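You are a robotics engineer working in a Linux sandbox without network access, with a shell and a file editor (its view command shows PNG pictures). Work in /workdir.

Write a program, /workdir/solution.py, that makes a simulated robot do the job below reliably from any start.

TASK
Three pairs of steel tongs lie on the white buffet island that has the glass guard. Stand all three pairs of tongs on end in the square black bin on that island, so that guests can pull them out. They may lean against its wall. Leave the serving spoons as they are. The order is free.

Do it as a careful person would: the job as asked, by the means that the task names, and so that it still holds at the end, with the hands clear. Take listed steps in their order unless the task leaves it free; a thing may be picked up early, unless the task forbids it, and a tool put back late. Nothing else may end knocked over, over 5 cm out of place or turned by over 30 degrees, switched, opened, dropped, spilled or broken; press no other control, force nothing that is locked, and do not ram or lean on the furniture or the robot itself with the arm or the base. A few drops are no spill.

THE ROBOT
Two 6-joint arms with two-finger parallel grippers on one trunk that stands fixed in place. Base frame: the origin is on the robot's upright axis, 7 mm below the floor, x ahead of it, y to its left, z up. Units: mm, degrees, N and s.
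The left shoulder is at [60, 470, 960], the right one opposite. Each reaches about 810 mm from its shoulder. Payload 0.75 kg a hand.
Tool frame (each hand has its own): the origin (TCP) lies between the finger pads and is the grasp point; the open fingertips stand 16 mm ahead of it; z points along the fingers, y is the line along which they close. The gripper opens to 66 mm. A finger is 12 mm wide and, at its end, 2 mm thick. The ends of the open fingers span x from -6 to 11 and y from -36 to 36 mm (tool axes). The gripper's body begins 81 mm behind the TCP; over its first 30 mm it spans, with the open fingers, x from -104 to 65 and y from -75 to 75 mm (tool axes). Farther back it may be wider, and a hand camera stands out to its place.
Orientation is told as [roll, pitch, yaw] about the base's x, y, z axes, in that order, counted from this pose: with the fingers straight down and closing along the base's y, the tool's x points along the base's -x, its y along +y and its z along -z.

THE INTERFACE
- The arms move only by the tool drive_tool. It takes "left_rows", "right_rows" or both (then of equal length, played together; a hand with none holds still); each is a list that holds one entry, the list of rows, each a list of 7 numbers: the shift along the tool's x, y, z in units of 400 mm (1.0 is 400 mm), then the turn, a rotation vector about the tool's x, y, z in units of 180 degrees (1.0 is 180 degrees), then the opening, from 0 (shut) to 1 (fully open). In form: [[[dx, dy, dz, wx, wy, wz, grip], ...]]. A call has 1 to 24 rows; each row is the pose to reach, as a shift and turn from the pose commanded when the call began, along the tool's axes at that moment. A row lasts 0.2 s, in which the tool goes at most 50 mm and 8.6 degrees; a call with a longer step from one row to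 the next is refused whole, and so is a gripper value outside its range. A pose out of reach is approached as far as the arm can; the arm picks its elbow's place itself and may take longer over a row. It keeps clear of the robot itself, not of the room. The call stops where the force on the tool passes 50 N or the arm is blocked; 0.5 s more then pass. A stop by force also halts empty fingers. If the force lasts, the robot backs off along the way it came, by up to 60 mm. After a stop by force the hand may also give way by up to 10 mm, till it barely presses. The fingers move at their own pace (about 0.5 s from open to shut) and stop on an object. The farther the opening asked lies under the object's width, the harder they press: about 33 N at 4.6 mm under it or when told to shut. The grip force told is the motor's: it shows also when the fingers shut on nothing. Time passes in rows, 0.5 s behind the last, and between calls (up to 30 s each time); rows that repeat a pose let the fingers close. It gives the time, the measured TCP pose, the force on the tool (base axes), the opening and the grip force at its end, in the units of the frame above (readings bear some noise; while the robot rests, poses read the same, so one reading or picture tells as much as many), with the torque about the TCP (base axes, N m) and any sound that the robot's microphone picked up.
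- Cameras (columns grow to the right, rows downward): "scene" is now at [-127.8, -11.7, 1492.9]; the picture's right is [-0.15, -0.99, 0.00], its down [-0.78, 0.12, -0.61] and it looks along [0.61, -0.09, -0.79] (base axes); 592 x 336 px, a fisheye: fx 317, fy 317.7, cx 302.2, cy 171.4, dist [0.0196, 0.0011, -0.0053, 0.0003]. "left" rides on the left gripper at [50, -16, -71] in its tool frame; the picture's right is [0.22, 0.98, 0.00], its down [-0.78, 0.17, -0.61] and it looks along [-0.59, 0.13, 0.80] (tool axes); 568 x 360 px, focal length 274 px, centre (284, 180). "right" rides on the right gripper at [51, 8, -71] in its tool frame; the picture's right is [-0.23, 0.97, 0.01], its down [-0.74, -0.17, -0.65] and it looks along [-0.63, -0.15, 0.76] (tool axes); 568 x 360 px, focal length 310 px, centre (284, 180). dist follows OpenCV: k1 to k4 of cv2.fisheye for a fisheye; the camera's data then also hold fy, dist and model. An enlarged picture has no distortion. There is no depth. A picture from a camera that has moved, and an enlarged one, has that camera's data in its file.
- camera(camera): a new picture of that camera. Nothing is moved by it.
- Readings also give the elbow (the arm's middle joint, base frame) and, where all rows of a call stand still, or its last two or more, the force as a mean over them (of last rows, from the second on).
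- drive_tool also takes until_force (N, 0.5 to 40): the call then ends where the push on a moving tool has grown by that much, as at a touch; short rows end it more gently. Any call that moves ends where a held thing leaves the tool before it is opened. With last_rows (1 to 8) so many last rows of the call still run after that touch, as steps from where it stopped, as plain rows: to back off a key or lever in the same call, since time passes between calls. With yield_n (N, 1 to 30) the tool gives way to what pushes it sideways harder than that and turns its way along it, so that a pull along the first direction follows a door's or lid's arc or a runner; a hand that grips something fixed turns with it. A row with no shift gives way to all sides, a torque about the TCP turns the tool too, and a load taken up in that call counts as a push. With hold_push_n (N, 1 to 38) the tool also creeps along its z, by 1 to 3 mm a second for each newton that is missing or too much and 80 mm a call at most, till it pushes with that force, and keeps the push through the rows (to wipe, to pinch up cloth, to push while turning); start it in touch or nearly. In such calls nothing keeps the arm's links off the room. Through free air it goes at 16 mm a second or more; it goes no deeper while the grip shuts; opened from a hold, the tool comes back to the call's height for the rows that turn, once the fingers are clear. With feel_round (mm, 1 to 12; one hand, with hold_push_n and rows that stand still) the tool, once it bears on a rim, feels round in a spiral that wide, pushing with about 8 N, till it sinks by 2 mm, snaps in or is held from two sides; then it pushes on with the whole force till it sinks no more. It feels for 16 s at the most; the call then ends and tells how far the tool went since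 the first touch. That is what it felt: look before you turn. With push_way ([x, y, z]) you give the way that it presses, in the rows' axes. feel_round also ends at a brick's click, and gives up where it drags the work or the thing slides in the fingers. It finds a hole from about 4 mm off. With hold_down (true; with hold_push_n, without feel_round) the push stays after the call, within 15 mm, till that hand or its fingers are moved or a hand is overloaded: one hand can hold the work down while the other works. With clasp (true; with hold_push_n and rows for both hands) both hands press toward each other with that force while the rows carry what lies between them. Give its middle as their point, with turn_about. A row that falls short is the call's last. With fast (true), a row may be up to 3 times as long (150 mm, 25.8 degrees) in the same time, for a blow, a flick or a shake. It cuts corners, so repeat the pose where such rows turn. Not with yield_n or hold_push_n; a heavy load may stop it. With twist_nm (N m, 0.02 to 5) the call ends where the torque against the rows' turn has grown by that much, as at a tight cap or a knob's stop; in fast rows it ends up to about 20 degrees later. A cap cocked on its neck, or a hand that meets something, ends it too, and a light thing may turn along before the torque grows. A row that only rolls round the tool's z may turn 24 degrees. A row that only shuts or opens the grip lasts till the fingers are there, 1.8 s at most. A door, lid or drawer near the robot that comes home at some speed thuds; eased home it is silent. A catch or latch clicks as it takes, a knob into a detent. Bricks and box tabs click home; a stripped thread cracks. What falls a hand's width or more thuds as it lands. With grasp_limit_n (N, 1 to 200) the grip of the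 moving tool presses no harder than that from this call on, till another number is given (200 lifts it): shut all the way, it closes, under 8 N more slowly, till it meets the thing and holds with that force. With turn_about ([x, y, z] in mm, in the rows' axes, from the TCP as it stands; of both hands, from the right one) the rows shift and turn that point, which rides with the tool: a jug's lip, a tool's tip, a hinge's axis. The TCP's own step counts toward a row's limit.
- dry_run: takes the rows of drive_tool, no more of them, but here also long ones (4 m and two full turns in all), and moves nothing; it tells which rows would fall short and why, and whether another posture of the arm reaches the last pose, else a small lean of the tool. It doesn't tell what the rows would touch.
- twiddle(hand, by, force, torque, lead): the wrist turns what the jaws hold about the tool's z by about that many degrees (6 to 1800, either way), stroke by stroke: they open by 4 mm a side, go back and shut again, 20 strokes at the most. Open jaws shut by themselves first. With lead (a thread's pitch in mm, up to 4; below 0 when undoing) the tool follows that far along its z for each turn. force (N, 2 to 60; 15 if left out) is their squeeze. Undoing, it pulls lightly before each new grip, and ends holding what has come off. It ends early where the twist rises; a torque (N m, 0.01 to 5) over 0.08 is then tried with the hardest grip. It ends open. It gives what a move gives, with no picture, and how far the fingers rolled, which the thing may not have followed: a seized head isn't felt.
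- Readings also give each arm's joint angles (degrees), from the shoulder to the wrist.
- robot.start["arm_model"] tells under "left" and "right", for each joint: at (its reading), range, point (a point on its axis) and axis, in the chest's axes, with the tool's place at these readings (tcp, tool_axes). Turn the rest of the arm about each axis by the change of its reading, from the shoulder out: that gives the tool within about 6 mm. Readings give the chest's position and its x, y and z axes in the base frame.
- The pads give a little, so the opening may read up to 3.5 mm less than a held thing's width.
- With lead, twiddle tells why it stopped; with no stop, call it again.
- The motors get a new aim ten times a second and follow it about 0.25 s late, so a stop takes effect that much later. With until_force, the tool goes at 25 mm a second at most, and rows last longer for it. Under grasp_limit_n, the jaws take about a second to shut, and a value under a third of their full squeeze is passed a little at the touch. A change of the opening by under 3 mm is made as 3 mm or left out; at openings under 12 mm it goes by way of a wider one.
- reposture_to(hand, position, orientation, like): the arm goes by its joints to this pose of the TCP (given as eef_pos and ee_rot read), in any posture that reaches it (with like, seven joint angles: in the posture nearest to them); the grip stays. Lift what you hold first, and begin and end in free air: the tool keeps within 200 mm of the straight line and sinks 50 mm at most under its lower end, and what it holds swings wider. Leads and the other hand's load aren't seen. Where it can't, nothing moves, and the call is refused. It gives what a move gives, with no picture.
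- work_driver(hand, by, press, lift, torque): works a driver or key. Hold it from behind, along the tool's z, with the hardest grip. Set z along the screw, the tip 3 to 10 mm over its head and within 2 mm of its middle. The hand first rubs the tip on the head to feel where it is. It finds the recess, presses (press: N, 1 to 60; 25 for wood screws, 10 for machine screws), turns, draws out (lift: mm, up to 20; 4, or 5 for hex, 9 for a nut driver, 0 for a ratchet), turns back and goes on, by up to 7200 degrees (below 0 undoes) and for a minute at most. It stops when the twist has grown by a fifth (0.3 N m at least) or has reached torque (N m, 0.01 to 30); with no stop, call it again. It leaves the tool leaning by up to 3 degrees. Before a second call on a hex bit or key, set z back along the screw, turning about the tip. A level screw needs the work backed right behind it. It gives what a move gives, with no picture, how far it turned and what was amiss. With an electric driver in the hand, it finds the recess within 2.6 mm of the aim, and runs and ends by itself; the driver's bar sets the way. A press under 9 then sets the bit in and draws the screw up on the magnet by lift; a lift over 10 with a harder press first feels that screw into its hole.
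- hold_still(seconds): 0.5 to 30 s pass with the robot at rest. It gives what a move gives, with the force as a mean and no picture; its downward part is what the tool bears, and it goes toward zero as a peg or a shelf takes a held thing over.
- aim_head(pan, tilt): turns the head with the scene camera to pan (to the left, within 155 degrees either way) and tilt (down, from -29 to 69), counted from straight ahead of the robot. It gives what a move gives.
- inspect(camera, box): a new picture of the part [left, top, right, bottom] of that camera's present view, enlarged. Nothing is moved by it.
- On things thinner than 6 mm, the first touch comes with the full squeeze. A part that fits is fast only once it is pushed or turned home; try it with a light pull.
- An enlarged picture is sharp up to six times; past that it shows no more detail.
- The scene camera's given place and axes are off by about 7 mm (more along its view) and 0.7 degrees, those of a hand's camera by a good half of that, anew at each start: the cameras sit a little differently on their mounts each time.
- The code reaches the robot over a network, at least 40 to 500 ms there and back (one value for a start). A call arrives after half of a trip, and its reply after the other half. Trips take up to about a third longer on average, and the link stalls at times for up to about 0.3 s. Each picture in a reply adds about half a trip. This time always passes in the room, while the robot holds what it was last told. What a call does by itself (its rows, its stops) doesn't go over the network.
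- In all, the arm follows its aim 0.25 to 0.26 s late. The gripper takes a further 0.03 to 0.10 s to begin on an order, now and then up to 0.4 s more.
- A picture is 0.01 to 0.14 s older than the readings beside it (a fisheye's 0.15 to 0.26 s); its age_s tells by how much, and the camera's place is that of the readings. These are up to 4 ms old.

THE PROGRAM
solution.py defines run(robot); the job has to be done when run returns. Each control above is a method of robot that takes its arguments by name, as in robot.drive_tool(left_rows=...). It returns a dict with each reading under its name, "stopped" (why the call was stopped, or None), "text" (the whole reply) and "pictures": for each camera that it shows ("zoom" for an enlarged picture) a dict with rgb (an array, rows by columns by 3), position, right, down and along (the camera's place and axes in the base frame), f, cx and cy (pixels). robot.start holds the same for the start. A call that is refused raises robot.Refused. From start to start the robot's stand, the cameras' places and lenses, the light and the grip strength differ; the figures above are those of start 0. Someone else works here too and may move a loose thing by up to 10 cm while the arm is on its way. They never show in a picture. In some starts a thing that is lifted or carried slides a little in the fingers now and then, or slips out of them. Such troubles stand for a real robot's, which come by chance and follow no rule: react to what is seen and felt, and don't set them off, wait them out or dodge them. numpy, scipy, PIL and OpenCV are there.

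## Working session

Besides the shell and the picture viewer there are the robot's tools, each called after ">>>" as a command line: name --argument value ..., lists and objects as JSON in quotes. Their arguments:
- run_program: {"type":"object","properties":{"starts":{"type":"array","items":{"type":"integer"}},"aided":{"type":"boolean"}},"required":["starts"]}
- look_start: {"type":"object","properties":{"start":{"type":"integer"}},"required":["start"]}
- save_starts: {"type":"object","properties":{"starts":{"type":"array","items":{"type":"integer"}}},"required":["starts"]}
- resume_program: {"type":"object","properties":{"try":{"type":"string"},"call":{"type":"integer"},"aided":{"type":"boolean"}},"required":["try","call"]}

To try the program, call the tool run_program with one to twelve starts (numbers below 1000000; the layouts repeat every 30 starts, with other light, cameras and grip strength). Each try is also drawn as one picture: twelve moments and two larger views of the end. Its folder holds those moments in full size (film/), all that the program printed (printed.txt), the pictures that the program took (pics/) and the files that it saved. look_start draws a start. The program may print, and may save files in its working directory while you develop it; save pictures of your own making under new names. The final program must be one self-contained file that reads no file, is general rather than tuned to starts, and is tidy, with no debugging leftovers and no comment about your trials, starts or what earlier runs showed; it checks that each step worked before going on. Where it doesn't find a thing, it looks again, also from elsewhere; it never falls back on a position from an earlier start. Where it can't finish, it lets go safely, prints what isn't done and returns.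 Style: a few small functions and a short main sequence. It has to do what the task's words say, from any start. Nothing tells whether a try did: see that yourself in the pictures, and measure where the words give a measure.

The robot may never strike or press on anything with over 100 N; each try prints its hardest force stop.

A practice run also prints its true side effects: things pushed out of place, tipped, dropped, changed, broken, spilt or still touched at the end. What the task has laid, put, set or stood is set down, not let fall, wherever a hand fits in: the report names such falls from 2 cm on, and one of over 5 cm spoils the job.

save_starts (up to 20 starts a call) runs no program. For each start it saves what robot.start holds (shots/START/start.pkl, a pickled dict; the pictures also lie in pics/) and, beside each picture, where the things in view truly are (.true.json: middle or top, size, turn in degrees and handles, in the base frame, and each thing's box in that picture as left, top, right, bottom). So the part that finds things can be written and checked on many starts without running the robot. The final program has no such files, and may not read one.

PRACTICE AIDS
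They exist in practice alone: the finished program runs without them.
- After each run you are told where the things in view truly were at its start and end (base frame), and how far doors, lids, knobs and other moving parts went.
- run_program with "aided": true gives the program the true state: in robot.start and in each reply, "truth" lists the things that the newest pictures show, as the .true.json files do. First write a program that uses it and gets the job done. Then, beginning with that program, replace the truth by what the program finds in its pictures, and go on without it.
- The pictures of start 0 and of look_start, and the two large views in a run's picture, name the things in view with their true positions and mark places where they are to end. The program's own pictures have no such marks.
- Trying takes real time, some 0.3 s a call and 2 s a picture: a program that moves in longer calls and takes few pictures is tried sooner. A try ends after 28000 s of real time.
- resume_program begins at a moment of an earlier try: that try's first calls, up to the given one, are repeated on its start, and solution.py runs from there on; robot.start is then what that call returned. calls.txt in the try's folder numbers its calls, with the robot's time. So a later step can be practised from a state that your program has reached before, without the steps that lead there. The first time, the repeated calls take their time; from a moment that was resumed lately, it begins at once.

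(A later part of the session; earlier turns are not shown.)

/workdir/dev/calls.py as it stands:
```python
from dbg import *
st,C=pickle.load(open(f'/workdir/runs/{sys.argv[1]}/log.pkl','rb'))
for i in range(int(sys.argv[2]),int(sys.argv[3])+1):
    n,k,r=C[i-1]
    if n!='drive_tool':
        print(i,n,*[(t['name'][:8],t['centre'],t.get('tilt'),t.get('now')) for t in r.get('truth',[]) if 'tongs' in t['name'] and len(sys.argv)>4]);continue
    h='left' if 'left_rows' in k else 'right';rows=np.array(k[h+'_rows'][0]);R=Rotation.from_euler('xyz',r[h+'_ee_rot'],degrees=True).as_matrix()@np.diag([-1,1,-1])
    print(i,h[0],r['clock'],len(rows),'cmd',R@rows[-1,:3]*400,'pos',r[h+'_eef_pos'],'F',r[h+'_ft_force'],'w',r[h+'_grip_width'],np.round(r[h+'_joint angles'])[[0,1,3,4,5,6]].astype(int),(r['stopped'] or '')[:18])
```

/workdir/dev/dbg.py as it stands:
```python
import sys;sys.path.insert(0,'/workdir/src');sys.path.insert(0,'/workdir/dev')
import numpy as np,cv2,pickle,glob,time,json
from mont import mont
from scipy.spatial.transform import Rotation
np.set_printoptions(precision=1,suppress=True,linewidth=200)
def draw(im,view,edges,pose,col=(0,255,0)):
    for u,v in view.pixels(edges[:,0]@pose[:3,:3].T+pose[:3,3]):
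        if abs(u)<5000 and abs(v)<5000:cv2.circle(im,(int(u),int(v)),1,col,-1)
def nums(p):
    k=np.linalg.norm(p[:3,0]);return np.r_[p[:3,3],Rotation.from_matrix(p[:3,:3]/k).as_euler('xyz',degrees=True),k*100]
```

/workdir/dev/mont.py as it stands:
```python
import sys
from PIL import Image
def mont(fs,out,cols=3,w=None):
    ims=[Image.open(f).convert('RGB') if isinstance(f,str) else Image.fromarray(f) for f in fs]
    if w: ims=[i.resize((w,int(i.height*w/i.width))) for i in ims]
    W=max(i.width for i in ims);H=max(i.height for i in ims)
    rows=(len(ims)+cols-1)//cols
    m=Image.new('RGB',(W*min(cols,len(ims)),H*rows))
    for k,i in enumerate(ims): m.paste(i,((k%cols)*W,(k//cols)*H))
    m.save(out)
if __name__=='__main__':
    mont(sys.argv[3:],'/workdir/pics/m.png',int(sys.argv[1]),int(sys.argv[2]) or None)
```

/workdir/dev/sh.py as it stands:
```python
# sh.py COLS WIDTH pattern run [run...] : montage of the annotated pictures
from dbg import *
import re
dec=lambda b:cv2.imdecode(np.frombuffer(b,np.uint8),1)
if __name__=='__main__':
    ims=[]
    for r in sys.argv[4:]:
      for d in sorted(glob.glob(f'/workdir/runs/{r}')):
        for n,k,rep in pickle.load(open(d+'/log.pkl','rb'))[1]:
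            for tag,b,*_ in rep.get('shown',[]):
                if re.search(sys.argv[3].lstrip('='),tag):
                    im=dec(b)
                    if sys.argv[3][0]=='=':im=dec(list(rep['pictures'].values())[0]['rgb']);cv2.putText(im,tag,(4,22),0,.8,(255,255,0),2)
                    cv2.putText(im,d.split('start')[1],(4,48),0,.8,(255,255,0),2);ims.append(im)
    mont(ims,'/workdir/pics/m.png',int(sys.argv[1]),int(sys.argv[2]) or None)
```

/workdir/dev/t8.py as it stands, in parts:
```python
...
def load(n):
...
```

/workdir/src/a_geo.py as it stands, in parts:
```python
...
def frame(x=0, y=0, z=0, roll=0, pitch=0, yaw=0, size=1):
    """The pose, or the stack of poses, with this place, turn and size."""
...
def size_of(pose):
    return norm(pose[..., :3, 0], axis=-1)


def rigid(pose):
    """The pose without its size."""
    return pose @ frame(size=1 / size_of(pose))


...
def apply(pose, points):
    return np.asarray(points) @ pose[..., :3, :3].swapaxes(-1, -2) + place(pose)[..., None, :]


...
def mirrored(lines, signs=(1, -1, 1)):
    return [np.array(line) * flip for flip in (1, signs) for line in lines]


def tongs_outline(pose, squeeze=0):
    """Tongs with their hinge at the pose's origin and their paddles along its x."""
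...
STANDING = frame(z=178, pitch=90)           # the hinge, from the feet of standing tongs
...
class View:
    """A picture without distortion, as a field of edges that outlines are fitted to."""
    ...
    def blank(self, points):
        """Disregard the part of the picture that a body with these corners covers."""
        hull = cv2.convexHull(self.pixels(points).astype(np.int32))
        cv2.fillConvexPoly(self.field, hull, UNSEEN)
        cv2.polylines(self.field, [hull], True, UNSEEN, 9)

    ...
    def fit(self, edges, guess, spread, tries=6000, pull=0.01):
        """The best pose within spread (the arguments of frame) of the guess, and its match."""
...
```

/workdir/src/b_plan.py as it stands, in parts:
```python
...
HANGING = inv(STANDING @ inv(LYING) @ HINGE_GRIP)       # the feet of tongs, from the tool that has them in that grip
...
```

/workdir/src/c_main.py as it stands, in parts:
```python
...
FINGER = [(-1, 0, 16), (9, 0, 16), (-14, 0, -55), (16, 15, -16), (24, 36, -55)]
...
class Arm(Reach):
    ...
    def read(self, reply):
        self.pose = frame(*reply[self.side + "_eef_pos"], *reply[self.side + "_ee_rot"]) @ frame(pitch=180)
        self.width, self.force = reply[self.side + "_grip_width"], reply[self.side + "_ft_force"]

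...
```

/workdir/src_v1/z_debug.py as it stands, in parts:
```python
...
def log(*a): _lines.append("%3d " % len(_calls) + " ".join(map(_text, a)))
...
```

```bash
cd /workdir/dev; python3 rep.py '014*'
```

```text
014_start16 183 tilts [0, 0, 2] bin moves [] min: bin 0.25 sight 0.66 hand 0.44 looks 3 lowers 9
014_start17 187 tilts [0, 2, 0] bin moves [] min: bin 0.43 sight 0.68 hand 0.47 looks 3 lowers 9
014_start18 180 tilts [0, 2, 0] bin moves [] min: bin 0.46 sight 0.7 hand 0.44 looks 3 lowers 10
       8 bin [538 19 914 0 0 135 89] 0.81 moved 15
014_start20 286 tilts [99, 104, 95] bin moves [(47, 100), (260, 35)] min: bin 0.25 sight 0.17 hand 0.5 looks 1 lowers 8
      46 in hand [-35 -3 0 -5 -49 5 100] 0.50 16
      46 lay back 45 -22
      51 SETBACK the tongs don't go into the bin as they are held
      56 bin [405 97 906 0 0 150 89] 0.44 moved 115
     113 SETBACK the fingers missed the paddle
     123 SETBACK the cameras disagree: the tongs may have been moved
     133 SETBACK the tongs aren't where they lay
     146 SETBACK the fingers don't get down to the tongs
     159    ! S stops so far: 1, the hardest at 67 N|stopped in row 1 (left hand): the force on the tool passed its limit at 67 N (the 
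     159 SETBACK the fingers missed the paddle
     171 SETBACK the fingers missed the paddle
     183 SETBACK the fingers missed the paddle
     195 SETBACK the fingers missed the paddle
     207 SETBACK the fingers missed the paddle
     219 SETBACK the fingers missed the paddle
     266 bin [407 72 905 0 0 134 89] 0.27 moved 23
     267 bin [407 72 905 0 0 132 89] 0.34 moved 23
     270 bin [273 36 905 0 0 118 89] 0.26 moved 143
     271 SETBACK the tongs aren't where they lay
     275 bin [406 73 905 0 0 133 89] 0.27 moved 22
     276 bin [407 72 905 0 0 132 89] 0.33 moved 23
     276 search right [451 -2 1085 180 33 -130 100] 29
     282 bin [406 72 905 0 0 133 89] 0.25 moved 23
     283 SETBACK the tongs aren't where they lay
014_start21 187 tilts [0, 0, 0] bin moves [] min: bin 0.24 sight 0.69 hand 0.44 looks 3 lowers 10
014_start6 124 tilts [43, 95, 95] bin moves [(45, 158), (46, 20), (47, 27), (48, 17), (50, 3), (66, 25), (67, 2), (92, 12), (93, 9)] min: bin 0.1 sight 0.52 hand 0.49 looks 1 lowers 5
       8 bin [536 -71 915 0 0 139 87] 0.75 moved 17
      44 in hand [-26 0 5 5 -53 -4 100] 0.49 16
      44 lay back 44 -24
      48 SETBACK the tongs don't go into the bin as they are held
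      52 bin [529 -202 911 0 0 158 88] 0.12 moved 144
      53 bin [494 66 911 0 0 175 88] 0.16 moved 131
      56 bin [432 -69 911 0 0 137 88] 0.11 moved 104
      74 bin [551 -210 908 0 0 169 88] 0.13 moved 147
      75 bin [426 -65 908 0 0 137 88] 0.10 moved 113
      75 search right [554 -164 1088 -180 26 -148 100] 29
      79 search left [489 34 1088 180 35 140 100] 29
      85 bin [430 -69 908 0 0 138 88] 0.11 moved 110
      90 SETBACK the fingers missed the paddle
      94 bin [526 -205 901 0 0 160 88] 0.13 moved 147
      95 bin [396 -42 901 0 0 138 88] 0.11 moved 133
      98 bin [393 -39 901 0 0 137 88] 0.11 moved 136
     115 bin [545 -218 901 0 0 147 88] 0.13 moved 158
     116 bin [404 -45 901 0 0 137 88] 0.13 moved 133
     116 search right [551 -161 1081 180 25 -148 100] 29
     120 search left [486 31 1081 180 33 140 100] 29
014_start7 190 tilts [0, 0, 2] bin moves [] min: bin 0.37 sight 0.59 hand 0.51 looks 4 lowers 9
       8 bin [436 -372 915 0 0 88 96] 0.73 moved 18
     145 search right [385 -464 1099 180 10 -179 100] 28
014_start9 182 tilts [0, 42, 2] bin moves [] min: bin 0.41 sight 0.68 hand 0.43 looks 5 lowers 9
     101 in hand [16 6 7 8 -20 -8 100] 0.56 15
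     105 in hand [5 4 1 8 -17 -9 100] 0.45 15
```

```bash
cd /workdir/dev; python3 calls.py 014_start6 36 50 | cut -c1-170; grep -E "^ (3[6-9]|4[0-8]) " ../runs/014_start6/out.txt | cut -c1-140; python3 calls.py 014_start20 40 52 | cut -c1-170; grep -E "^ (4[0-9]|5[0-1]) " ../runs/014_start20/out.txt | cut -c1-140; python3 sh.py 4 480 '(04._above|1[01]._(above|down)|12[0-5]_inside)' '014_start6' '014_start20' '014_start9'
```

```text
36 r 72.0 7 cmd [ 2.5 -3.7 -0. ] pos [345.7, 110.0, 924.6] F [2.4, 4.6, 8.0] w 58.0 [  66   38   68  -12   35 -158] 
37 r 74.3 7 cmd [ 0.5 -1.1 -0. ] pos [345.8, 110.1, 924.4] F [1.7, 8.3, 7.5] w 58.0 [  66   38   68  -12   35 -158] 
38 r 77.1 7 cmd [0. 0. 0.] pos [354.3, 104.3, 923.8] F [2.7, 0.3, 4.2] w 15.8 [  65   38   68  -13   35 -158] 
39 r 78.6 3 cmd [-6.5  6.5 49.6] pos [340.6, 108.4, 939.8] F [-0.8, -3.6, -9.3] w 15.8 [  66   38   64  -11   42 -160] 
40 r 79.9 2 cmd [ 5.  -0.7 33.7] pos [342.4, 110.0, 972.9] F [0.4, 2.9, -8.1] w 15.8 [  66   36   62  -10   44 -161] 
41 r 86.1 22 cmd [-223.3 -164.9 -157.4] pos [525.5, -28.5, 1214.1] F [-13.5, -11.3, -14.1] w 16.1 [ 44  24  47   0  45 -47] 
42 r 88.7 8 cmd [ 14.5 -38.9  -3.7] pos [544.7, -59.2, 1246.0] F [7.5, 7.4, 8.0] w 16.1 [ 37  30  31  12  59 -11] 
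43 r 89.9 2 cmd [  0.3   9.6 -23.2] pos [545.9, -52.9, 1227.8] F [-4.7, -4.7, -2.9] w 16.1 [ 38  30  33  11  57 -11] 
44 inspect
45 r 96.2 17 cmd [-186.8  131.1 -221.2] pos [404.9, 112.4, 1060.6] F [-5.7, -17.0, 0.4] w 15.8 [ 64  52  18 -18  72  12] 
46 r 97.4 7 cmd [-33.4  26.3   2.1] pos [394.0, 123.0, 1036.8] F [2.0, -0.1, 0.7] w 16.1 [ 65  56  11 -15  75  13] 
47 r 99.7 7 cmd [-31.2   4.9   2. ] pos [368.2, 125.7, 1051.6] F [14.1, 24.4, 15.9] w 16.4 [ 66  44  33 -12  64  17] 
48 r 103.2 8 cmd [0. 0. 0.] pos [360.4, 128.3, 1043.8] F [5.2, 10.4, 7.1] w 46.2 [ 66  44  34 -12  64  19] 
49 r 104.4 2 cmd [0. 0. 0.] pos [360.4, 128.3, 1043.8] F [5.2, 10.2, 6.4] w 46.2 [ 66  44  34 -12  64  19] 
50 r 106.5 6 cmd [-19.9 -22.6  69.2] pos [341.3, 106.2, 1090.3] F [-2.6, -4.8, -9.7] w 46.2 [ 67  40  32 -12  72  18] 
 36 creep [0 1 1] 21 [2 5 8]
 37 creep [0 1 1] 0.20 [2 8 8]
 37 lowered [0 1 1]
 38    ! - heard: thud
 38 width 16
 40 settled 2 [2 4 0] [0 1 0]
 40 stand plan right [7 -32 0 -6 11 0 185] 8
 40 travel [0 -2 15 -12 -14 -8] 19
 43 settled 1.00 [3 3 5] [0 1 0]
 44 bin [536 -58 911 0 0 139 88] 0.74 moved 1.18
 44 in hand [-26 0 5 5 -53 -4 100] 0.49 16
 44 stand plan right [-18 50 35 10 12 3 185] -5
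 44 lay back 44 -24
 44 travel [-15 -20 -18 -38 -17 0] -23
 45    ! - right hand out of reach, approached as far as the arm can: row 16 (row 16: the arm is stretched; short by 9.0 mm and 2.0 degrees)
 46    ! - right hand out of reach, approached as far as the arm can: row 2 (row 2: the arm is stretched; short by 2.0 mm and 0.0 degrees)
 46 creep [22 -16 -1] 24 [2 0 1]
 47 creep [5 -3 32] -15 [14 24 16]
 47 lowered [22 17 128]
 48 SETBACK the tongs don't go into the bin as they are held
40 r 81.5 7 cmd [0. 0. 0.] pos [352.1, 142.4, 919.8] F [-4.5, -12.8, 2.1] w 16.3 [ 61  48  50  17  46 149] 
41 r 83.0 3 cmd [-5.   3.5 48.4] pos [341.6, 141.4, 945.8] F [-10.2, -17.3, -5.9] w 16.3 [ 62  48  44  15  55 152] 
42 r 84.3 2 cmd [ 4.   2.  22.5] pos [343.2, 145.4, 959.2] F [-4.6, -9.8, -9.0] w 16.3 [ 62  48  42  15  55 152] 
43 r 90.8 22 cmd [-272.8  -50.5  105.6] pos [488.4, 55.2, 1205.1] F [-1.5, -1.5, -5.5] w 16.3 [51 31 41  1 39 34] 
44 r 93.0 6 cmd [ 9.1 -4.8 25.8] pos [499.8, 33.8, 1240.9] F [-12.2, -11.6, -9.2] w 16.3 [48 34 29  3 49 -2] 
45 r 94.4 2 cmd [  4.4   7.5 -21.5] pos [506.8, 39.1, 1221.3] F [-6.5, -8.8, -3.2] w 16.3 [48 36 28  2 49 -2] 
46 inspect
47 r 100.1 14 cmd [-225.6   27.4 -162.6] pos [361.2, 167.4, 1061.5] F [-9.5, -18.9, -5.5] w 15.9 [ 62  53  18  13  62 -12] 
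48 r 101.2 7 cmd [-6.2 24.  -0.1] pos [360.8, 167.7, 1061.3] F [-8.3, -13.2, -3.3] w 15.9 [ 62  54  16  13  63 -12] 
49 r 102.7 7 cmd [-5.7 23.7 -0.3] pos [361.1, 167.8, 1054.2] F [-6.8, -13.1, -4.6] w 15.9 [ 62  54  17  13  62 -12] 
50 r 103.8 7 cmd [-7.5 15.9 -0. ] pos [361.0, 168.0, 1051.5] F [11.1, 18.0, 7.8] w 15.9 [ 62  53  19  13  61 -12] 
51 r 106.6 8 cmd [0. 0. 0.] pos [358.3, 167.8, 1057.5] F [-6.2, -10.7, -1.9] w 46.2 [ 62  54  15  13  64 -12] 
52 r 107.9 2 cmd [0. 0. 0.] pos [358.2, 167.7, 1057.5] F [-5.5, -10.9, -2.1] w 46.2 [ 62  54  15  13  64 -12] 
 40    ! - heard: thud
 40 width 16
 42 settled 2 [4 3 -8] [0 1 0]
 42 stand plan right [1 -32 0 -2 14 0 185] 7
 42 travel [-12 -14 13 -8 -19 24] 12
 45 settled 1.00 [1 4 1] [0 0 0]
 46 bin [508 46 906 0 0 140 89] 0.81 moved 0.35
 46 in hand [-35 -3 0 -5 -49 5 100] 0.50 16
 46 stand plan right [16 50 -35 10 12 0 185] -22
 46 lay back 45 -22
 46 travel [-28 -73 -34 11 -28 2] -81
 47    ! - right hand out of reach, approached as far as the arm can: row 12 (row 12: the arm is stretched; short by 19.0 mm and 3.0 degrees
 48    ! - right hand out of reach, approached as far as the arm can: row 1 (row 1: the arm is stretched; short by 3.0 mm and 1.0 degrees)
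 48 creep [6 -24 19] 0.20 [-8 -13 -3]
 49    ! - right hand out of reach, approached as far as the arm can: row 1 (row 1: the arm is stretched; short by 3.0 mm and 1.0 degrees)
 49 creep [6 -24 11] 7 [-7 -13 -5]
 50    ! - right hand out of reach, approached as far as the arm can: row 1 (row 1: the arm is stretched; short by 2.0 mm and 1.0 degrees)
 50 creep [7 -16 17] 3 [11 18 8]
 50 lowered [15 24 133]
 51 SETBACK the tongs don't go into the bin as they are held
```

View /workdir/pics/m.png

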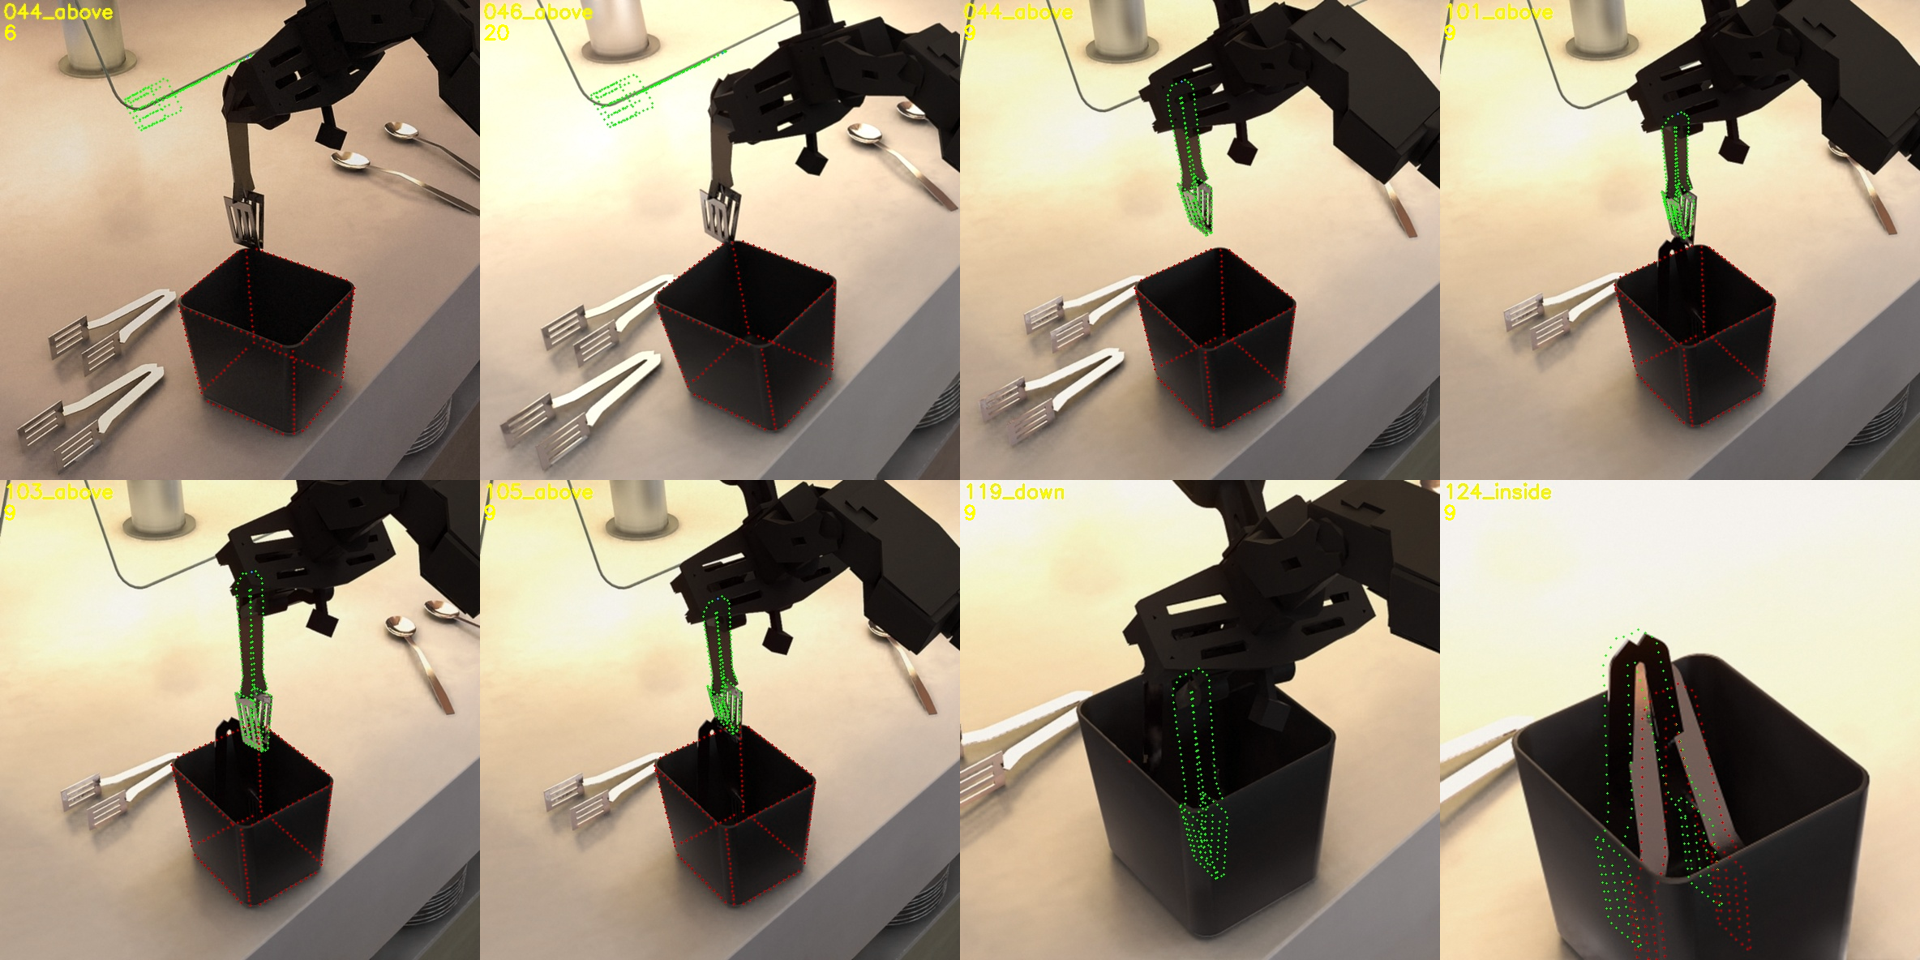

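```bash
cd /workdir/dev; python3 - <<'E'
from dbg import *
st,C=pickle.load(open('/workdir/runs/014_start9/log.pkl','rb'))
for i in (101,119,124):
  for t in C[i-1][2]['truth']:
    if 'tongs' in t['name'] and (t['centre'][2]>1050 or i>101 and t['centre'][2]>940):print(i,t)
E
python3 calls.py 014_start9 93 123 | cut -c1-150 | sed -n '1,8p;20,40p';  grep -E "^ ?(9[3-9]|1[01][0-9]) " ../runs/014_start9/out.txt | grep -v creep| cut -c1-120; python3 sh.py 6 320 '=held' '013_start[3-6]' '013_start1[0125]'
```

```text
101 {'name': 'pastry tongs', 'centre': [536.0, -58.0, 1145.0], 'size': [19.0, 30.0, 155.0], 'yaw': 119.0, 'tilt': 8, 'foot_top_z': [1067.0, 1224.0]}
101 {'name': 'tongs arm', 'centre': [530.0, -48.0, 1129.0], 'moves': 'turns', 'axis': [-0.87, -0.49, 0.0], 'pivot': [533.0, -53.0, 1224.0], 'now': 16.0, 'shut_open': [0.0, 16.0]}
119 {'name': 'pastry tongs', 'centre': [555.0, -57.0, 976.0], 'size': [19.0, 30.0, 155.0], 'yaw': 111.0, 'tilt': 0, 'foot_top_z': [898.0, 1053.0]}
119 {'name': 'pastry tongs', 'centre': [524.0, -58.0, 975.0], 'size': [19.0, 30.0, 155.0], 'yaw': 114.0, 'tilt': 26, 'foot_top_z': [898.0, 1053.0]}
119 {'name': 'tongs arm', 'centre': [513.0, -49.0, 962.0], 'moves': 'turns', 'axis': [-0.82, -0.48, 0.31], 'pivot': [550.0, -54.0, 1050.0], 'now': 16.0, 'shut_open': [0.0, 16.0]}
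119 {'name': 'tongs arm', 'centre': [542.0, -24.0, 960.0], 'moves': 'turns', 'axis': [-0.93, -0.37, 0.01], 'pivot': [550.0, -42.0, 1053.0], 'now': -0.0, 'shut_open': [0.0, 16.0]}
124 {'name': 'pastry tongs', 'centre': [557.0, -58.0, 975.0], 'size': [19.0, 30.0, 155.0], 'yaw': 112.0, 'tilt': 0, 'foot_top_z': [898.0, 1053.0]}
124 {'name': 'pastry tongs', 'centre': [530.0, -73.0, 965.0], 'size': [19.0, 30.0, 155.0], 'yaw': 100.0, 'tilt': 43, 'foot_top_z': [898.0, 1032.0]}
93 r 203.5 7 cmd [-0.2  0.2  0. ] pos [435.7, 95.9, 908.4] F [4.2, 5.5, 6.4] w 58.5 [  60   49   49  -19   47 -148] 
94 r 205.9 7 cmd [-2.5 -2.2 -0. ] pos [435.4, 95.0, 906.5] F [15.8, 27.9, 8.1] w 58.3 [  60   49   51  -20   46 -147] 
95 r 208.5 7 cmd [0. 0. 0.] pos [432.3, 95.7, 906.5] F [12.6, 23.1, 9.1] w 15.5 [  61   49   51  -20   46 -148] 
96 r 210.0 3 cmd [ 2.5  0.5 51.4] pos [431.9, 89.3, 928.3] F [-7.0, -10.5, -8.8] w 15.5 [  60   49   45  -17   54 -152] 
97 r 211.4 2 cmd [ 1.   3.5 29.8] pos [434.3, 92.2, 947.8] F [0.2, -2.1, -10.2] w 15.5 [  60   48   43  -17   55 -151] 
98 r 217.8 22 cmd [ -88.7 -213.4  -54.4] pos [451.2, 71.0, 1187.4] F [-1.5, -0.6, -11.1] w 15.3 [ 53  28  48   8  38 -35] 
99 r 220.7 9 cmd [ -31.5 -144.1  -25. ] pos [523.1, -66.2, 1227.9] F [-16.0, -15.4, -15.0] w 15.3 [ 45  29  31 -13  68  16] 
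100 r 222.0 2 cmd [  6.1   8.2 -32. ] pos [530.6, -58.7, 1202.2] F [3.6, 3.6, 8.6] w 15.3 [ 45  31  31 -15  68  17] 
112 r 253.0 7 cmd [ 3.6  2.6 -0.1] pos [522.3, -66.1, 1120.9] F [3.3, 5.3, 8.5] w 15.3 [42 28 48 -2 63 18] 
113 r 255.3 7 cmd [ 5.4  3.1 -0.3] pos [526.0, -63.7, 1097.0] F [-7.4, -4.8, -0.8] w 15.0 [42 30 48 -2 64 18] 
114 r 257.6 7 cmd [ 4.3  2.1 -0.1] pos [531.2, -60.6, 1080.2] F [2.9, 4.8, 7.6] w 15.0 [41 31 49 -1 62 18] 
115 r 259.9 7 cmd [ 1.7  0.4 -0. ] pos [534.0, -61.2, 1057.6] F [-3.0, -2.5, 2.6] w 15.0 [41 32 51 -1 60 18] 
116 r 262.3 7 cmd [ 1.5  2.3 -0.1] pos [534.3, -58.9, 1035.7] F [-8.8, -8.2, -1.3] w 15.0 [41 33 53  0 59 18] 
117 r 264.6 7 cmd [1.2 0.  0. ] pos [539.3, -57.5, 1026.6] F [17.2, 15.3, 15.0] w 15.0 [41 33 55  0 56 18] 
118 r 266.9 7 cmd [-3.8 -1.3  0. ] pos [537.7, -59.2, 1026.8] F [12.3, 9.9, 12.1] w 15.0 [41 33 55  0 56 18] 
119 inspect
120 r 271.0 8 cmd [0. 0. 0.] pos [537.7, -59.7, 1026.6] F [-6.2, -5.4, -2.0] w 45.9 [41 33 55 -1 56 18] 
121 r 272.6 3 cmd [ 0.7  0.8 30. ] pos [532.9, -62.1, 1045.2] F [-22.3, -18.4, -9.8] w 45.9 [41 34 50 -1 63 18] 
122 r 274.7 6 cmd [-19.  -15.9  72.6] pos [516.5, -76.8, 1089.3] F [-0.5, -0.3, -9.1] w 45.9 [41 32 44  0 73 18] 
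123 r 278.8 15 cmd [-275.2 -257.6  262.2] pos [288.1, -474.5, 1163.8] F [11.5, -0.1, 9.3] w 45.9 [ -3 -22  92   3 108  -3] 
 94 lowered [2 1 -1]
 95    ! - heard: thud
 95 width 16
 97 settled 2 [6 -2 -8] [0 1 0]
 97 stand plan right [-13 -4 0 -4 1 0 185] 10
 97 travel [-20 -4 22 25 -27 8] 19
100 settled 1.00 [5 2 4] [0 0 0]
101 bin [522 -60 896 0 0 118 86] 0.71 moved 1.27
101 in hand [16 6 7 8 -20 -8 100] 0.56 15
101 stand plan right [-12 -4 0 -2 13 0 185] 11
101 travel [-19 -8 -16 31 -36 15] 19
102 settled 0.00 [-3 -1 -5] [0 0 0]
103 bin [523 -60 896 0 0 119 86] 0.69 moved 0.88
103 in hand [-10 2 -4 2 -2 -1 100] 0.53 16
103 stand plan right [-13 -4 0 -6 2 0 185] 9
103 travel [-16 -5 -17 23 -36 11] 17
104 settled 0.00 [-2 0 0] [0 0 0]
105 bin [523 -60 896 0 0 120 85] 0.71 moved 0.62
105 in hand [5 4 1 8 -17 -9 100] 0.45 15
105 stand plan right [-14 -4 0 -4 11 0 185] 11
107 settled 2 [-3 0 0] [0 -1 0]
118 lowered [2 0 -13]
```

View /workdir/pics/m.png

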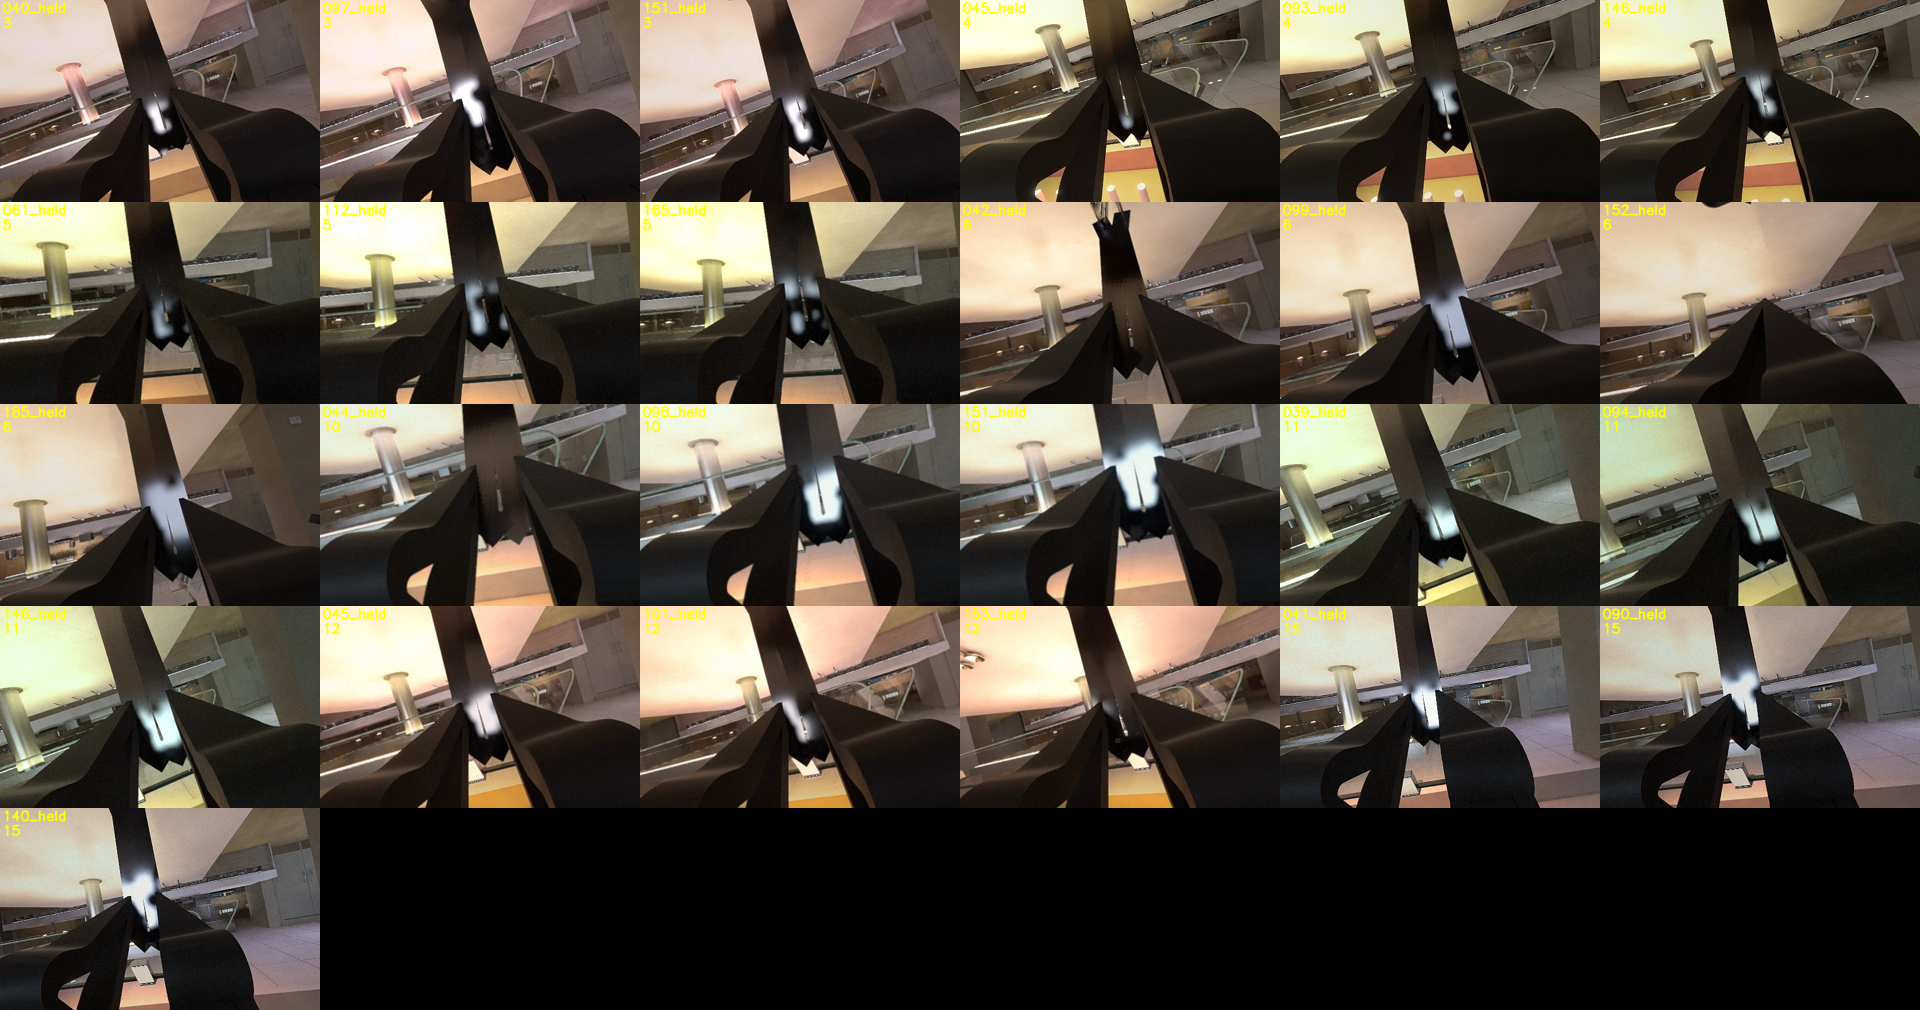

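```bash
cd /workdir/dev; cat > hold.py <<'E'
from dbg import *
from c_main import *
dec=lambda p:{**p,'rgb':cv2.imdecode(np.frombuffer(p['rgb'],np.uint8),1)}
def tool(r,h='right'):return frame(*r[h+'_eef_pos'],*r[h+'_ee_rot'])@frame(pitch=180)
def true_hinge(r,P):
    arm=[t for t in r['truth'] if t['name']=='tongs arm' and t['now']>12]
    if not arm:return None
    a=arm[0];b=min([t for t in r['truth'] if t['name']=='pastry tongs'],key=lambda t:norm(np.subtract(t['centre'],a['centre'])))
    z=np.array(a['axis']);z/=norm(z)
    u=[np.subtract(t['centre'],a['pivot']) for t in (a,b)];x=sum(v/norm(v) for v in u);x-=z*(x@z);x/=norm(x)
    nom=P@HANGING@STANDING
    if np.cross(z,x)@nom[:3,1]<0:z=-z
    H=frame(*a['pivot']);H[:3,:3]=np.c_[x,np.cross(z,x),z];return H,b['size'][2]/180
def cases(g):
    for d in sorted(glob.glob('/workdir/runs/'+g)):
        st,C=pickle.load(open(d+'/log.pkl','rb'));txt=open(d+'/out.txt').read()
        import re
        ce=-np.array(re.search(r'fingers right \[(.*?)\]',txt).group(1).split(),float)
        for i,(n,k,r) in enumerate(C):
            for tag,b,poses,eye in r.get('shown',[]):
                yield d.split('/')[-1],i+1,tag[4:],r,poses,eye,ce,C
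if __name__=='__main__':
  for d,i,tag,r,poses,eye,ce,C in cases('01[1234]*'):
    if tag in('above','down'):
        P=tool(r);t=true_hinge(r,P)
        if t is None:continue
        H,k=t;nom=rigid(P@frame(size=k)@HANGING@STANDING)
        if tag=='above':
            est=rigid(poses[0]@HANGING@STANDING)
            print('\n',d,i,'true',nums(inv(nom)@H)[:6].round().astype(int),'est',nums(inv(nom)@est)[3:6].round().astype(int),end=' ')
        else:print('down',nums(inv(nom)@H)[3:6].round().astype(int),'lean',np.degrees(np.arcsin(H[2,1:3])).round(),end='')
E
python3 hold.py
```

```text
Traceback (most recent call last):
  File "/workdir/dev/hold.py", line 25, in <module>
    P=tool(r);t=true_hinge(r,P)
  File "/workdir/dev/hold.py", line 4, in tool
    def tool(r,h='right'):return frame(*r[h+'_eef_pos'],*r[h+'_ee_rot'])@frame(pitch=180)
                                        ~^^^^^^^^^^^^^^
KeyError: 'right_eef_pos'
```

```bash
cd /workdir/dev; sed -i "s/yield d.split('\/')\[-1\],i+1,tag\[4:\],r,/yield d.split('\/')[-1],i+1,tag[4:],{**[c[2] for c in C[:i] if 'right_eef_pos' in c[2]][-1],**r},/" hold.py; python3 hold.py | sed 's/  */ /g; s/_start/_/'
```

```text
 011_1 38 true [-13 -9 -8 1 -5 4] est [ 1 -2 8] down [-1 -5 5] lean [-3. 2.]
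 011_1 84 true [ 0 -8 -5 0 -1 6] est [0 0 6] down [-1 -1 6] lean [ 0. -3.]
 011_1 135 true [ 0 -6 -4 1 2 3] est [3 2 3] down [-1 2 3] lean [ 1. -1.]
 012_0 40 true [-3 6 -4 0 -3 -4] est [ 0 -2 -3] down [ 2 -3 -7] lean [-4. 6.]
 012_0 94 true [-2 5 -5 1 -4 -4] est [ 2 -4 -4] down [ 3 -4 -6] lean [-2. 6.]
 012_0 151 true [-5 5 -4 2 -3 -4] est [ 2 -2 -4] down [ 3 -2 -6] lean [-1. 0.]
 012_13 44 true [-4 -1 -1 -2 1 2] est [-1 4 2] down [-1 1 1] lean [-1. 6.]
 012_13 100 true [-5 0 0 -2 1 2] est [-1 1 2] down [-1 0 2] lean [0. 6.]
 012_13 157 true [-6 0 -2 -1 -3 3] est [-1 1 4] down [-1 -4 3] lean [-2. 4.]
 012_14 40 true [ 3 3 -6 -3 -6 4] est [-3 -5 4] down [ 0 -6 3] lean [-1. 6.]
 012_14 93 true [ 1 6 -6 -2 -7 3] est [-2 -7 4] down [ 1 -6 3] lean [-0. 5.]
 012_14 149 true [ 3 6 -7 -2 -6 4] est [ 1 -5 5] down [ 1 -5 3] lean [-2. -1.]
 012_19 38 true [ 1 -1 -2 -2 -2 2] est [ 1 -3 2] down [-1 -3 2] lean [ 0. -8.]
 012_19 87 true [-4 1 -3 -1 -4 1] est [ 2 -4 2] down [ 0 -6 1] lean [-1. -3.]
 012_19 143 true [ 0 0 -3 0 -3 1] est [ 2 -1 5] down [ 0 -4 1] lean [-4. 1.]
 012_2 41 true [ 3 5 -4 -1 -2 2] est [-2 1 4] down [-1 -4 1] lean [-2. 9.]
 012_2 93 true [ 0 6 -4 -1 -5 2] est [ 0 -1 4] down [-1 -5 2] lean [-2. 9.]
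 012_2 145 true [ 1 6 -4 -2 -3 2] est [-1 0 3] down [ 0 -4 2] lean [-0. 3.]
 013_10 43 true [-10 9 15 -2 18 -3] est [ 0 19 -3] down [-2 17 -4] lean [-1. -1.]
 013_10 97 true [-14 7 6 -2 3 -2] est [0 4 1] down [ 0 3 -3] lean [-4. 1.]
 013_10 150 true [-11 7 5 -2 -2 -1] est [ 1 -1 0] down [ 1 -1 -3] lean [-4. 0.]
 013_11 38 true [ 2 9 -1 -1 -4 2] est [ 0 -5 2] down [ 0 -3 -1] lean [ -4. -12.]
 013_11 93 true [ 2 7 -1 0 -3 1] est [ 2 -5 0] down [ 0 -4 -2] lean [-2. -6.]
 013_11 145 true [ 2 8 0 0 -2 1] est [ 2 -2 3] down [ 1 -2 -2] lean [-4. -2.]
 013_12 44 true [-10 0 0 0 -1 -1] est [ 1 -1 -1] down [ 0 -1 -1] lean [-1. 6.]
 013_12 100 true [-9 0 1 -1 1 1] est [1 1 1] down [ 0 -1 0] lean [-1. 6.]
 013_12 152 true [-5 -1 -1 -1 0 1] est [1 3 2] down [0 0 0] lean [-2. 1.]
 013_15 40 true [ 4 10 -1 -2 -4 0] est [-2 -2 2] down [ 0 -6 -2] lean [-4. 10.]
 013_15 89 true [ 1 11 -4 -2 -6 0] est [-2 -3 3] down [ 1 -7 -2] lean [-5. 9.]
 013_15 139 true [ 0 12 -3 -1 -5 -1] est [ 0 -1 3] down [ 0 -5 -2] lean [-5. 3.]
 013_16 57 true [-3 12 -1 -1 -3 -1] est [ 0 -2 -1] down [ 0 -3 -2] lean [-0. 2.]
 013_16 109 true [-5 12 -1 -1 -4 -2] est [1 0 2] down [ 0 -6 -2] lean [-5. 6.]
 013_16 166 true [14 11 23 -2 61 -6] est [ 0 8 -8] down [178 63 175] lean [ 5. -69.]
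 013_3 39 true [-3 2 0 1 -1 -1] est [ 3 -1 -1] down [ 2 -2 -2] lean [-1. 6.]
 013_3 96 true [-18 2 -1 1 -4 -3] est [4 0 2] down [ 2 -6 -3] lean [-6. 12.]
 013_3 150 true [-4 2 1 1 2 -2] est [2 5 2] down [ 2 0 -2] lean [-4. 5.]
 013_4 44 true [-8 0 0 2 3 -2] est [ 2 4 -2] down [ 2 1 -3] lean [-0. 1.]
 013_4 92 true [-17 2 -2 2 -1 -4] est [ 3 1 -1] down [ 2 -2 -4] lean [-3. 2.]
 013_4 145 true [-7 0 -2 2 -1 -3] est [1 2 0] down [ 2 -1 -4] lean [-4. 2.]
 013_5 60 true [-1 -4 -3 -3 0 5] est [-2 -1 5] down [-2 -2 4] lean [-1. 5.]
 013_5 111 true [-2 -4 -4 -2 -1 5] est [ 0 -1 6] down [-2 -2 5] lean [-2. 7.]
 013_5 164 true [ 0 -4 -3 -1 -1 5] est [-1 0 7] down [-2 -2 5] lean [-2. 1.]
 013_6 41 true [ 7 3 6 0 19 0] est [-1 20 0] down [ 1 16 0] lean [-0. 0.]
 013_6 98 true [ 0 3 -3 1 -4 -1] est [ 1 -4 -1] down [-1 -3 -1] lean [-0. 0.]
 013_6 184 true [ 4 2 -5 0 -5 -2] est [ 2 -4 0] down [-2 -3 -2] lean [-2. -2.]
 013_8 38 true [-6 7 -1 -1 -3 0] est [ 1 -3 0] down [-1 -4 -1] lean [-1. 6.]
 013_8 89 true [-4 6 0 -1 -1 -1] est [ 2 -2 -2] down [ 0 -1 -2] lean [0. 5.]
 013_8 141 true [-3 7 -1 0 0 -1] est [2 2 2] down [ 1 1 -1] lean [-3. 0.]
 013_9 67 true [-8 -4 0 -1 5 2] est [-1 7 3] down [-2 5 1] lean [-2. 6.]
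 013_9 126 true [-10 -4 0 -1 2 0] est [-1 5 2] down [-1 2 0] lean [-2. 7.]
 013_9 179 true [-5 -5 0 -2 0 0] est [0 4 2] down [-1 0 0] lean [-2. 3.]
 014_16 47 true [-2 11 -1 -1 -2 -2] est [ 1 0 -2] down [ 0 -4 -3] lean [-1. 2.]
 014_16 105 true [-7 12 -1 0 -5 -1] est [ 1 -3 1] down [ 0 -6 -3] lean [-4. 4.]
 014_16 165 true [-5 12 1 0 1 -1] est [0 4 1] down [ 1 0 -2] lean [-3. 3.]
 014_17 46 true [-8 -1 -3 -2 -4 1] est [-2 -4 2] down [-1 -5 1] lean [-1. 10.]
 014_17 106 true [-8 -1 0 -2 -2 1] est [ 0 -2 1] down [ 0 -2 0] lean [-1. 5.]
 014_17 168 true [-7 -2 0 -1 -1 1] est [-1 -1 0] down [ 0 -1 1] lean [0. 0.]
 014_18 44 true [-3 -4 -4 0 -1 3] est [ 1 -1 3] down [ 1 -1 2] lean [-1. 2.]
 014_18 98 true [-3 -2 -3 0 1 -3] est [ 2 2 -1] down [ 1 1 -2] lean [-2. 3.]
 014_18 157 true [-7 -2 -2 0 0 -1] est [2 3 3] down [ 0 -1 0] lean [-2. 3.]
 014_20 46 true [-6 4 -2 1 -1 -2] est [-4 49 -6] 
 014_21 50 true [-8 -6 -3 2 1 0] est [3 2 1] down [1 3 1] lean [-0. 1.]
 014_21 106 true [-11 -7 -3 2 0 1] est [2 0 1] down [ 1 -1 1] lean [0. 3.]
 014_21 170 true [-8 -5 -5 1 0 3] est [2 0 4] down [ 0 -1 3] lean [-1. -1.]
 014_6 44 true [ 8 3 -5 0 -7 1] est [ 5 53 5] 
 014_7 45 true [-7 -4 1 -2 2 2] est [0 3 3] down [-3 2 2] lean [-0. 6.]
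 014_7 103 true [-9 -4 2 -1 1 2] est [-2 7 4] down [-2 1 2] lean [-3. 7.]
 014_7 166 true [-11 -6 2 0 2 4] est [-2 10 7] 
 014_7 169 true [-9 -5 2 1 2 6] est [2 3 7] down [-1 2 5] lean [-2. 3.]
 014_9 44 true [-8 -6 0 -2 1 6] est [-2 2 7] down [-1 1 1] lean [-6. 6.]
 014_9 101 true [-8 -4 0 -1 3 1] est [ 4 20 10] 
 014_9 103 true [-8 -4 -1 -1 3 2] est [1 2 2] 
 014_9 105 true [-11 -4 0 0 3 3] est [ 3 17 10] down [-1 2 1] lean [-10. 18.]
 014_9 163 true [-6 -3 1 -2 2 4] est [-1 3 4] down [-1 3 1] lean [-3. -1.]
```

```bash
cd /workdir/dev; cat > t12.py <<'E'
from hold import *
ims=[]
edges = tongs_outline(HANGING @ STANDING, squeeze=16)
for d,i,tag,r,poses,eye,ce,C in cases('01[23]*'):
    if tag!='held':continue
    P=tool(r);t=true_hinge(r,P)
    if t is None:continue
    H,k=t;k=size_of(poses[0]);nom=rigid(P@frame(size=k)@HANGING@STANDING)
    v=View(dec(r['pictures']['right']),P[:3,:3]@ce)
    for finger in mirrored([np.add(FINGER,(0,r['right_grip_width']/2,0))]):v.blank(apply(P,finger))
    fits=[v.fit(edges,P@frame(pitch=p,size=k),(12,3,10,1,15,2,0),4000,0.03) for p in (0,-30,-60,-90)]
    seen,m=max(fits,key=lambda f:f[1])
    tr=nums(inv(nom)@H)[4];es=nums(inv(nom)@rigid(seen@HANGING@STANDING))[4]
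    print(d[4:],i,'true %.0f est %.0f'%(tr,es),np.array([f[1]*100 for f in fits]).round())
    if tr>10 or abs(tr-es)>8 or len(ims)<4:
        im=v.rgb.copy();draw(im,v,edges,seen);cv2.putText(im,'%s %d %.0f %.0f'%(d,i,tr,es),(4,22),0,.7,(255,255,0),2);ims.append(im)
mont(ims[:12],'/workdir/pics/m.png',4,480)
E
python3 t12.py | paste - - | sed 's/start//g'
```

```text
0 41 true -3 est -5 [25. 24. 18. 16.]	0 95 true -4 est -3 [24. 23. 17. 15.]
0 152 true -3 est 83 [26. 24. 15. 27.]	13 45 true 1 est 1 [29. 25. 15. 19.]
13 101 true 1 est -2 [27. 23. 17. 17.]	13 158 true -3 est -2 [27. 25. 13. 26.]
14 41 true -6 est -5 [27. 24. 15. 15.]	14 94 true -7 est -3 [28. 25. 13. 10.]
14 150 true -7 est -2 [29. 26. 12. 14.]	19 39 true -2 est 80 [26. 21. 10. 28.]
19 88 true -4 est -2 [28. 21. 13. 27.]	19 144 true -3 est -2 [28. 23. 17. 21.]
2 42 true -2 est -3 [28. 23. 16. 24.]	2 94 true -5 est -3 [30. 25. 22. 22.]
2 146 true -3 est -0 [30. 26. 13. 22.]	10 44 true 18 est 19 [24. 26. 13. 12.]
10 98 true 3 est 3 [30. 25. 18. 25.]	10 151 true -2 est 83 [26. 23. 18. 30.]
11 39 true -4 est 81 [25. 21. 15. 29.]	11 94 true -3 est 81 [24. 19. 14. 27.]
11 146 true -2 est -9 [26. 20. 15. 25.]	12 45 true -1 est 0 [30. 25. 13. 28.]
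12 101 true 1 est -3 [29. 19. 18. 21.]	12 153 true -0 est -5 [29. 22. 19. 15.]
15 41 true -4 est -3 [28. 23. 18. 25.]	15 90 true -6 est -6 [25. 18. 21. 20.]
15 140 true -5 est -2 [26. 19. 20. 22.]	16 58 true -3 est -1 [28. 21. 19. 27.]
16 110 true -4 est -0 [27. 21. 18. 19.]	16 167 true 61 est 62 [17. 17. 44. 23.]
3 40 true -1 est 0 [25. 22. 10. 24.]	3 97 true -4 est -2 [25. 20. 20. 21.]
3 151 true 2 est 4 [29. 24. 20. 17.]	4 45 true 3 est 1 [28. 23. 15. 16.]
4 93 true -1 est -0 [25. 22. 15. 25.]	4 146 true -1 est -0 [28. 24. 16. 22.]
5 61 true 0 est 0 [27. 21.  9. 19.]	5 112 true -1 est -4 [26. 22. 17. 17.]
5 165 true -1 est -4 [27. 23. 17. 17.]	6 42 true 19 est 23 [32. 38. 13. 15.]
6 99 true -4 est 4 [31. 22. 17. 26.]	6 185 true -5 est 0 [31. 23. 16. 17.]
8 39 true -3 est -2 [30. 24. 18. 18.]	8 90 true -1 est 0 [32. 25. 20. 29.]
8 142 true 0 est -1 [29. 22. 19. 27.]	9 68 true 5 est 3 [27. 23. 19. 24.]
9 127 true 2 est 1 [27. 21. 24. 19.]	9 180 true 0 est 1 [29. 25. 16. 17.]
```

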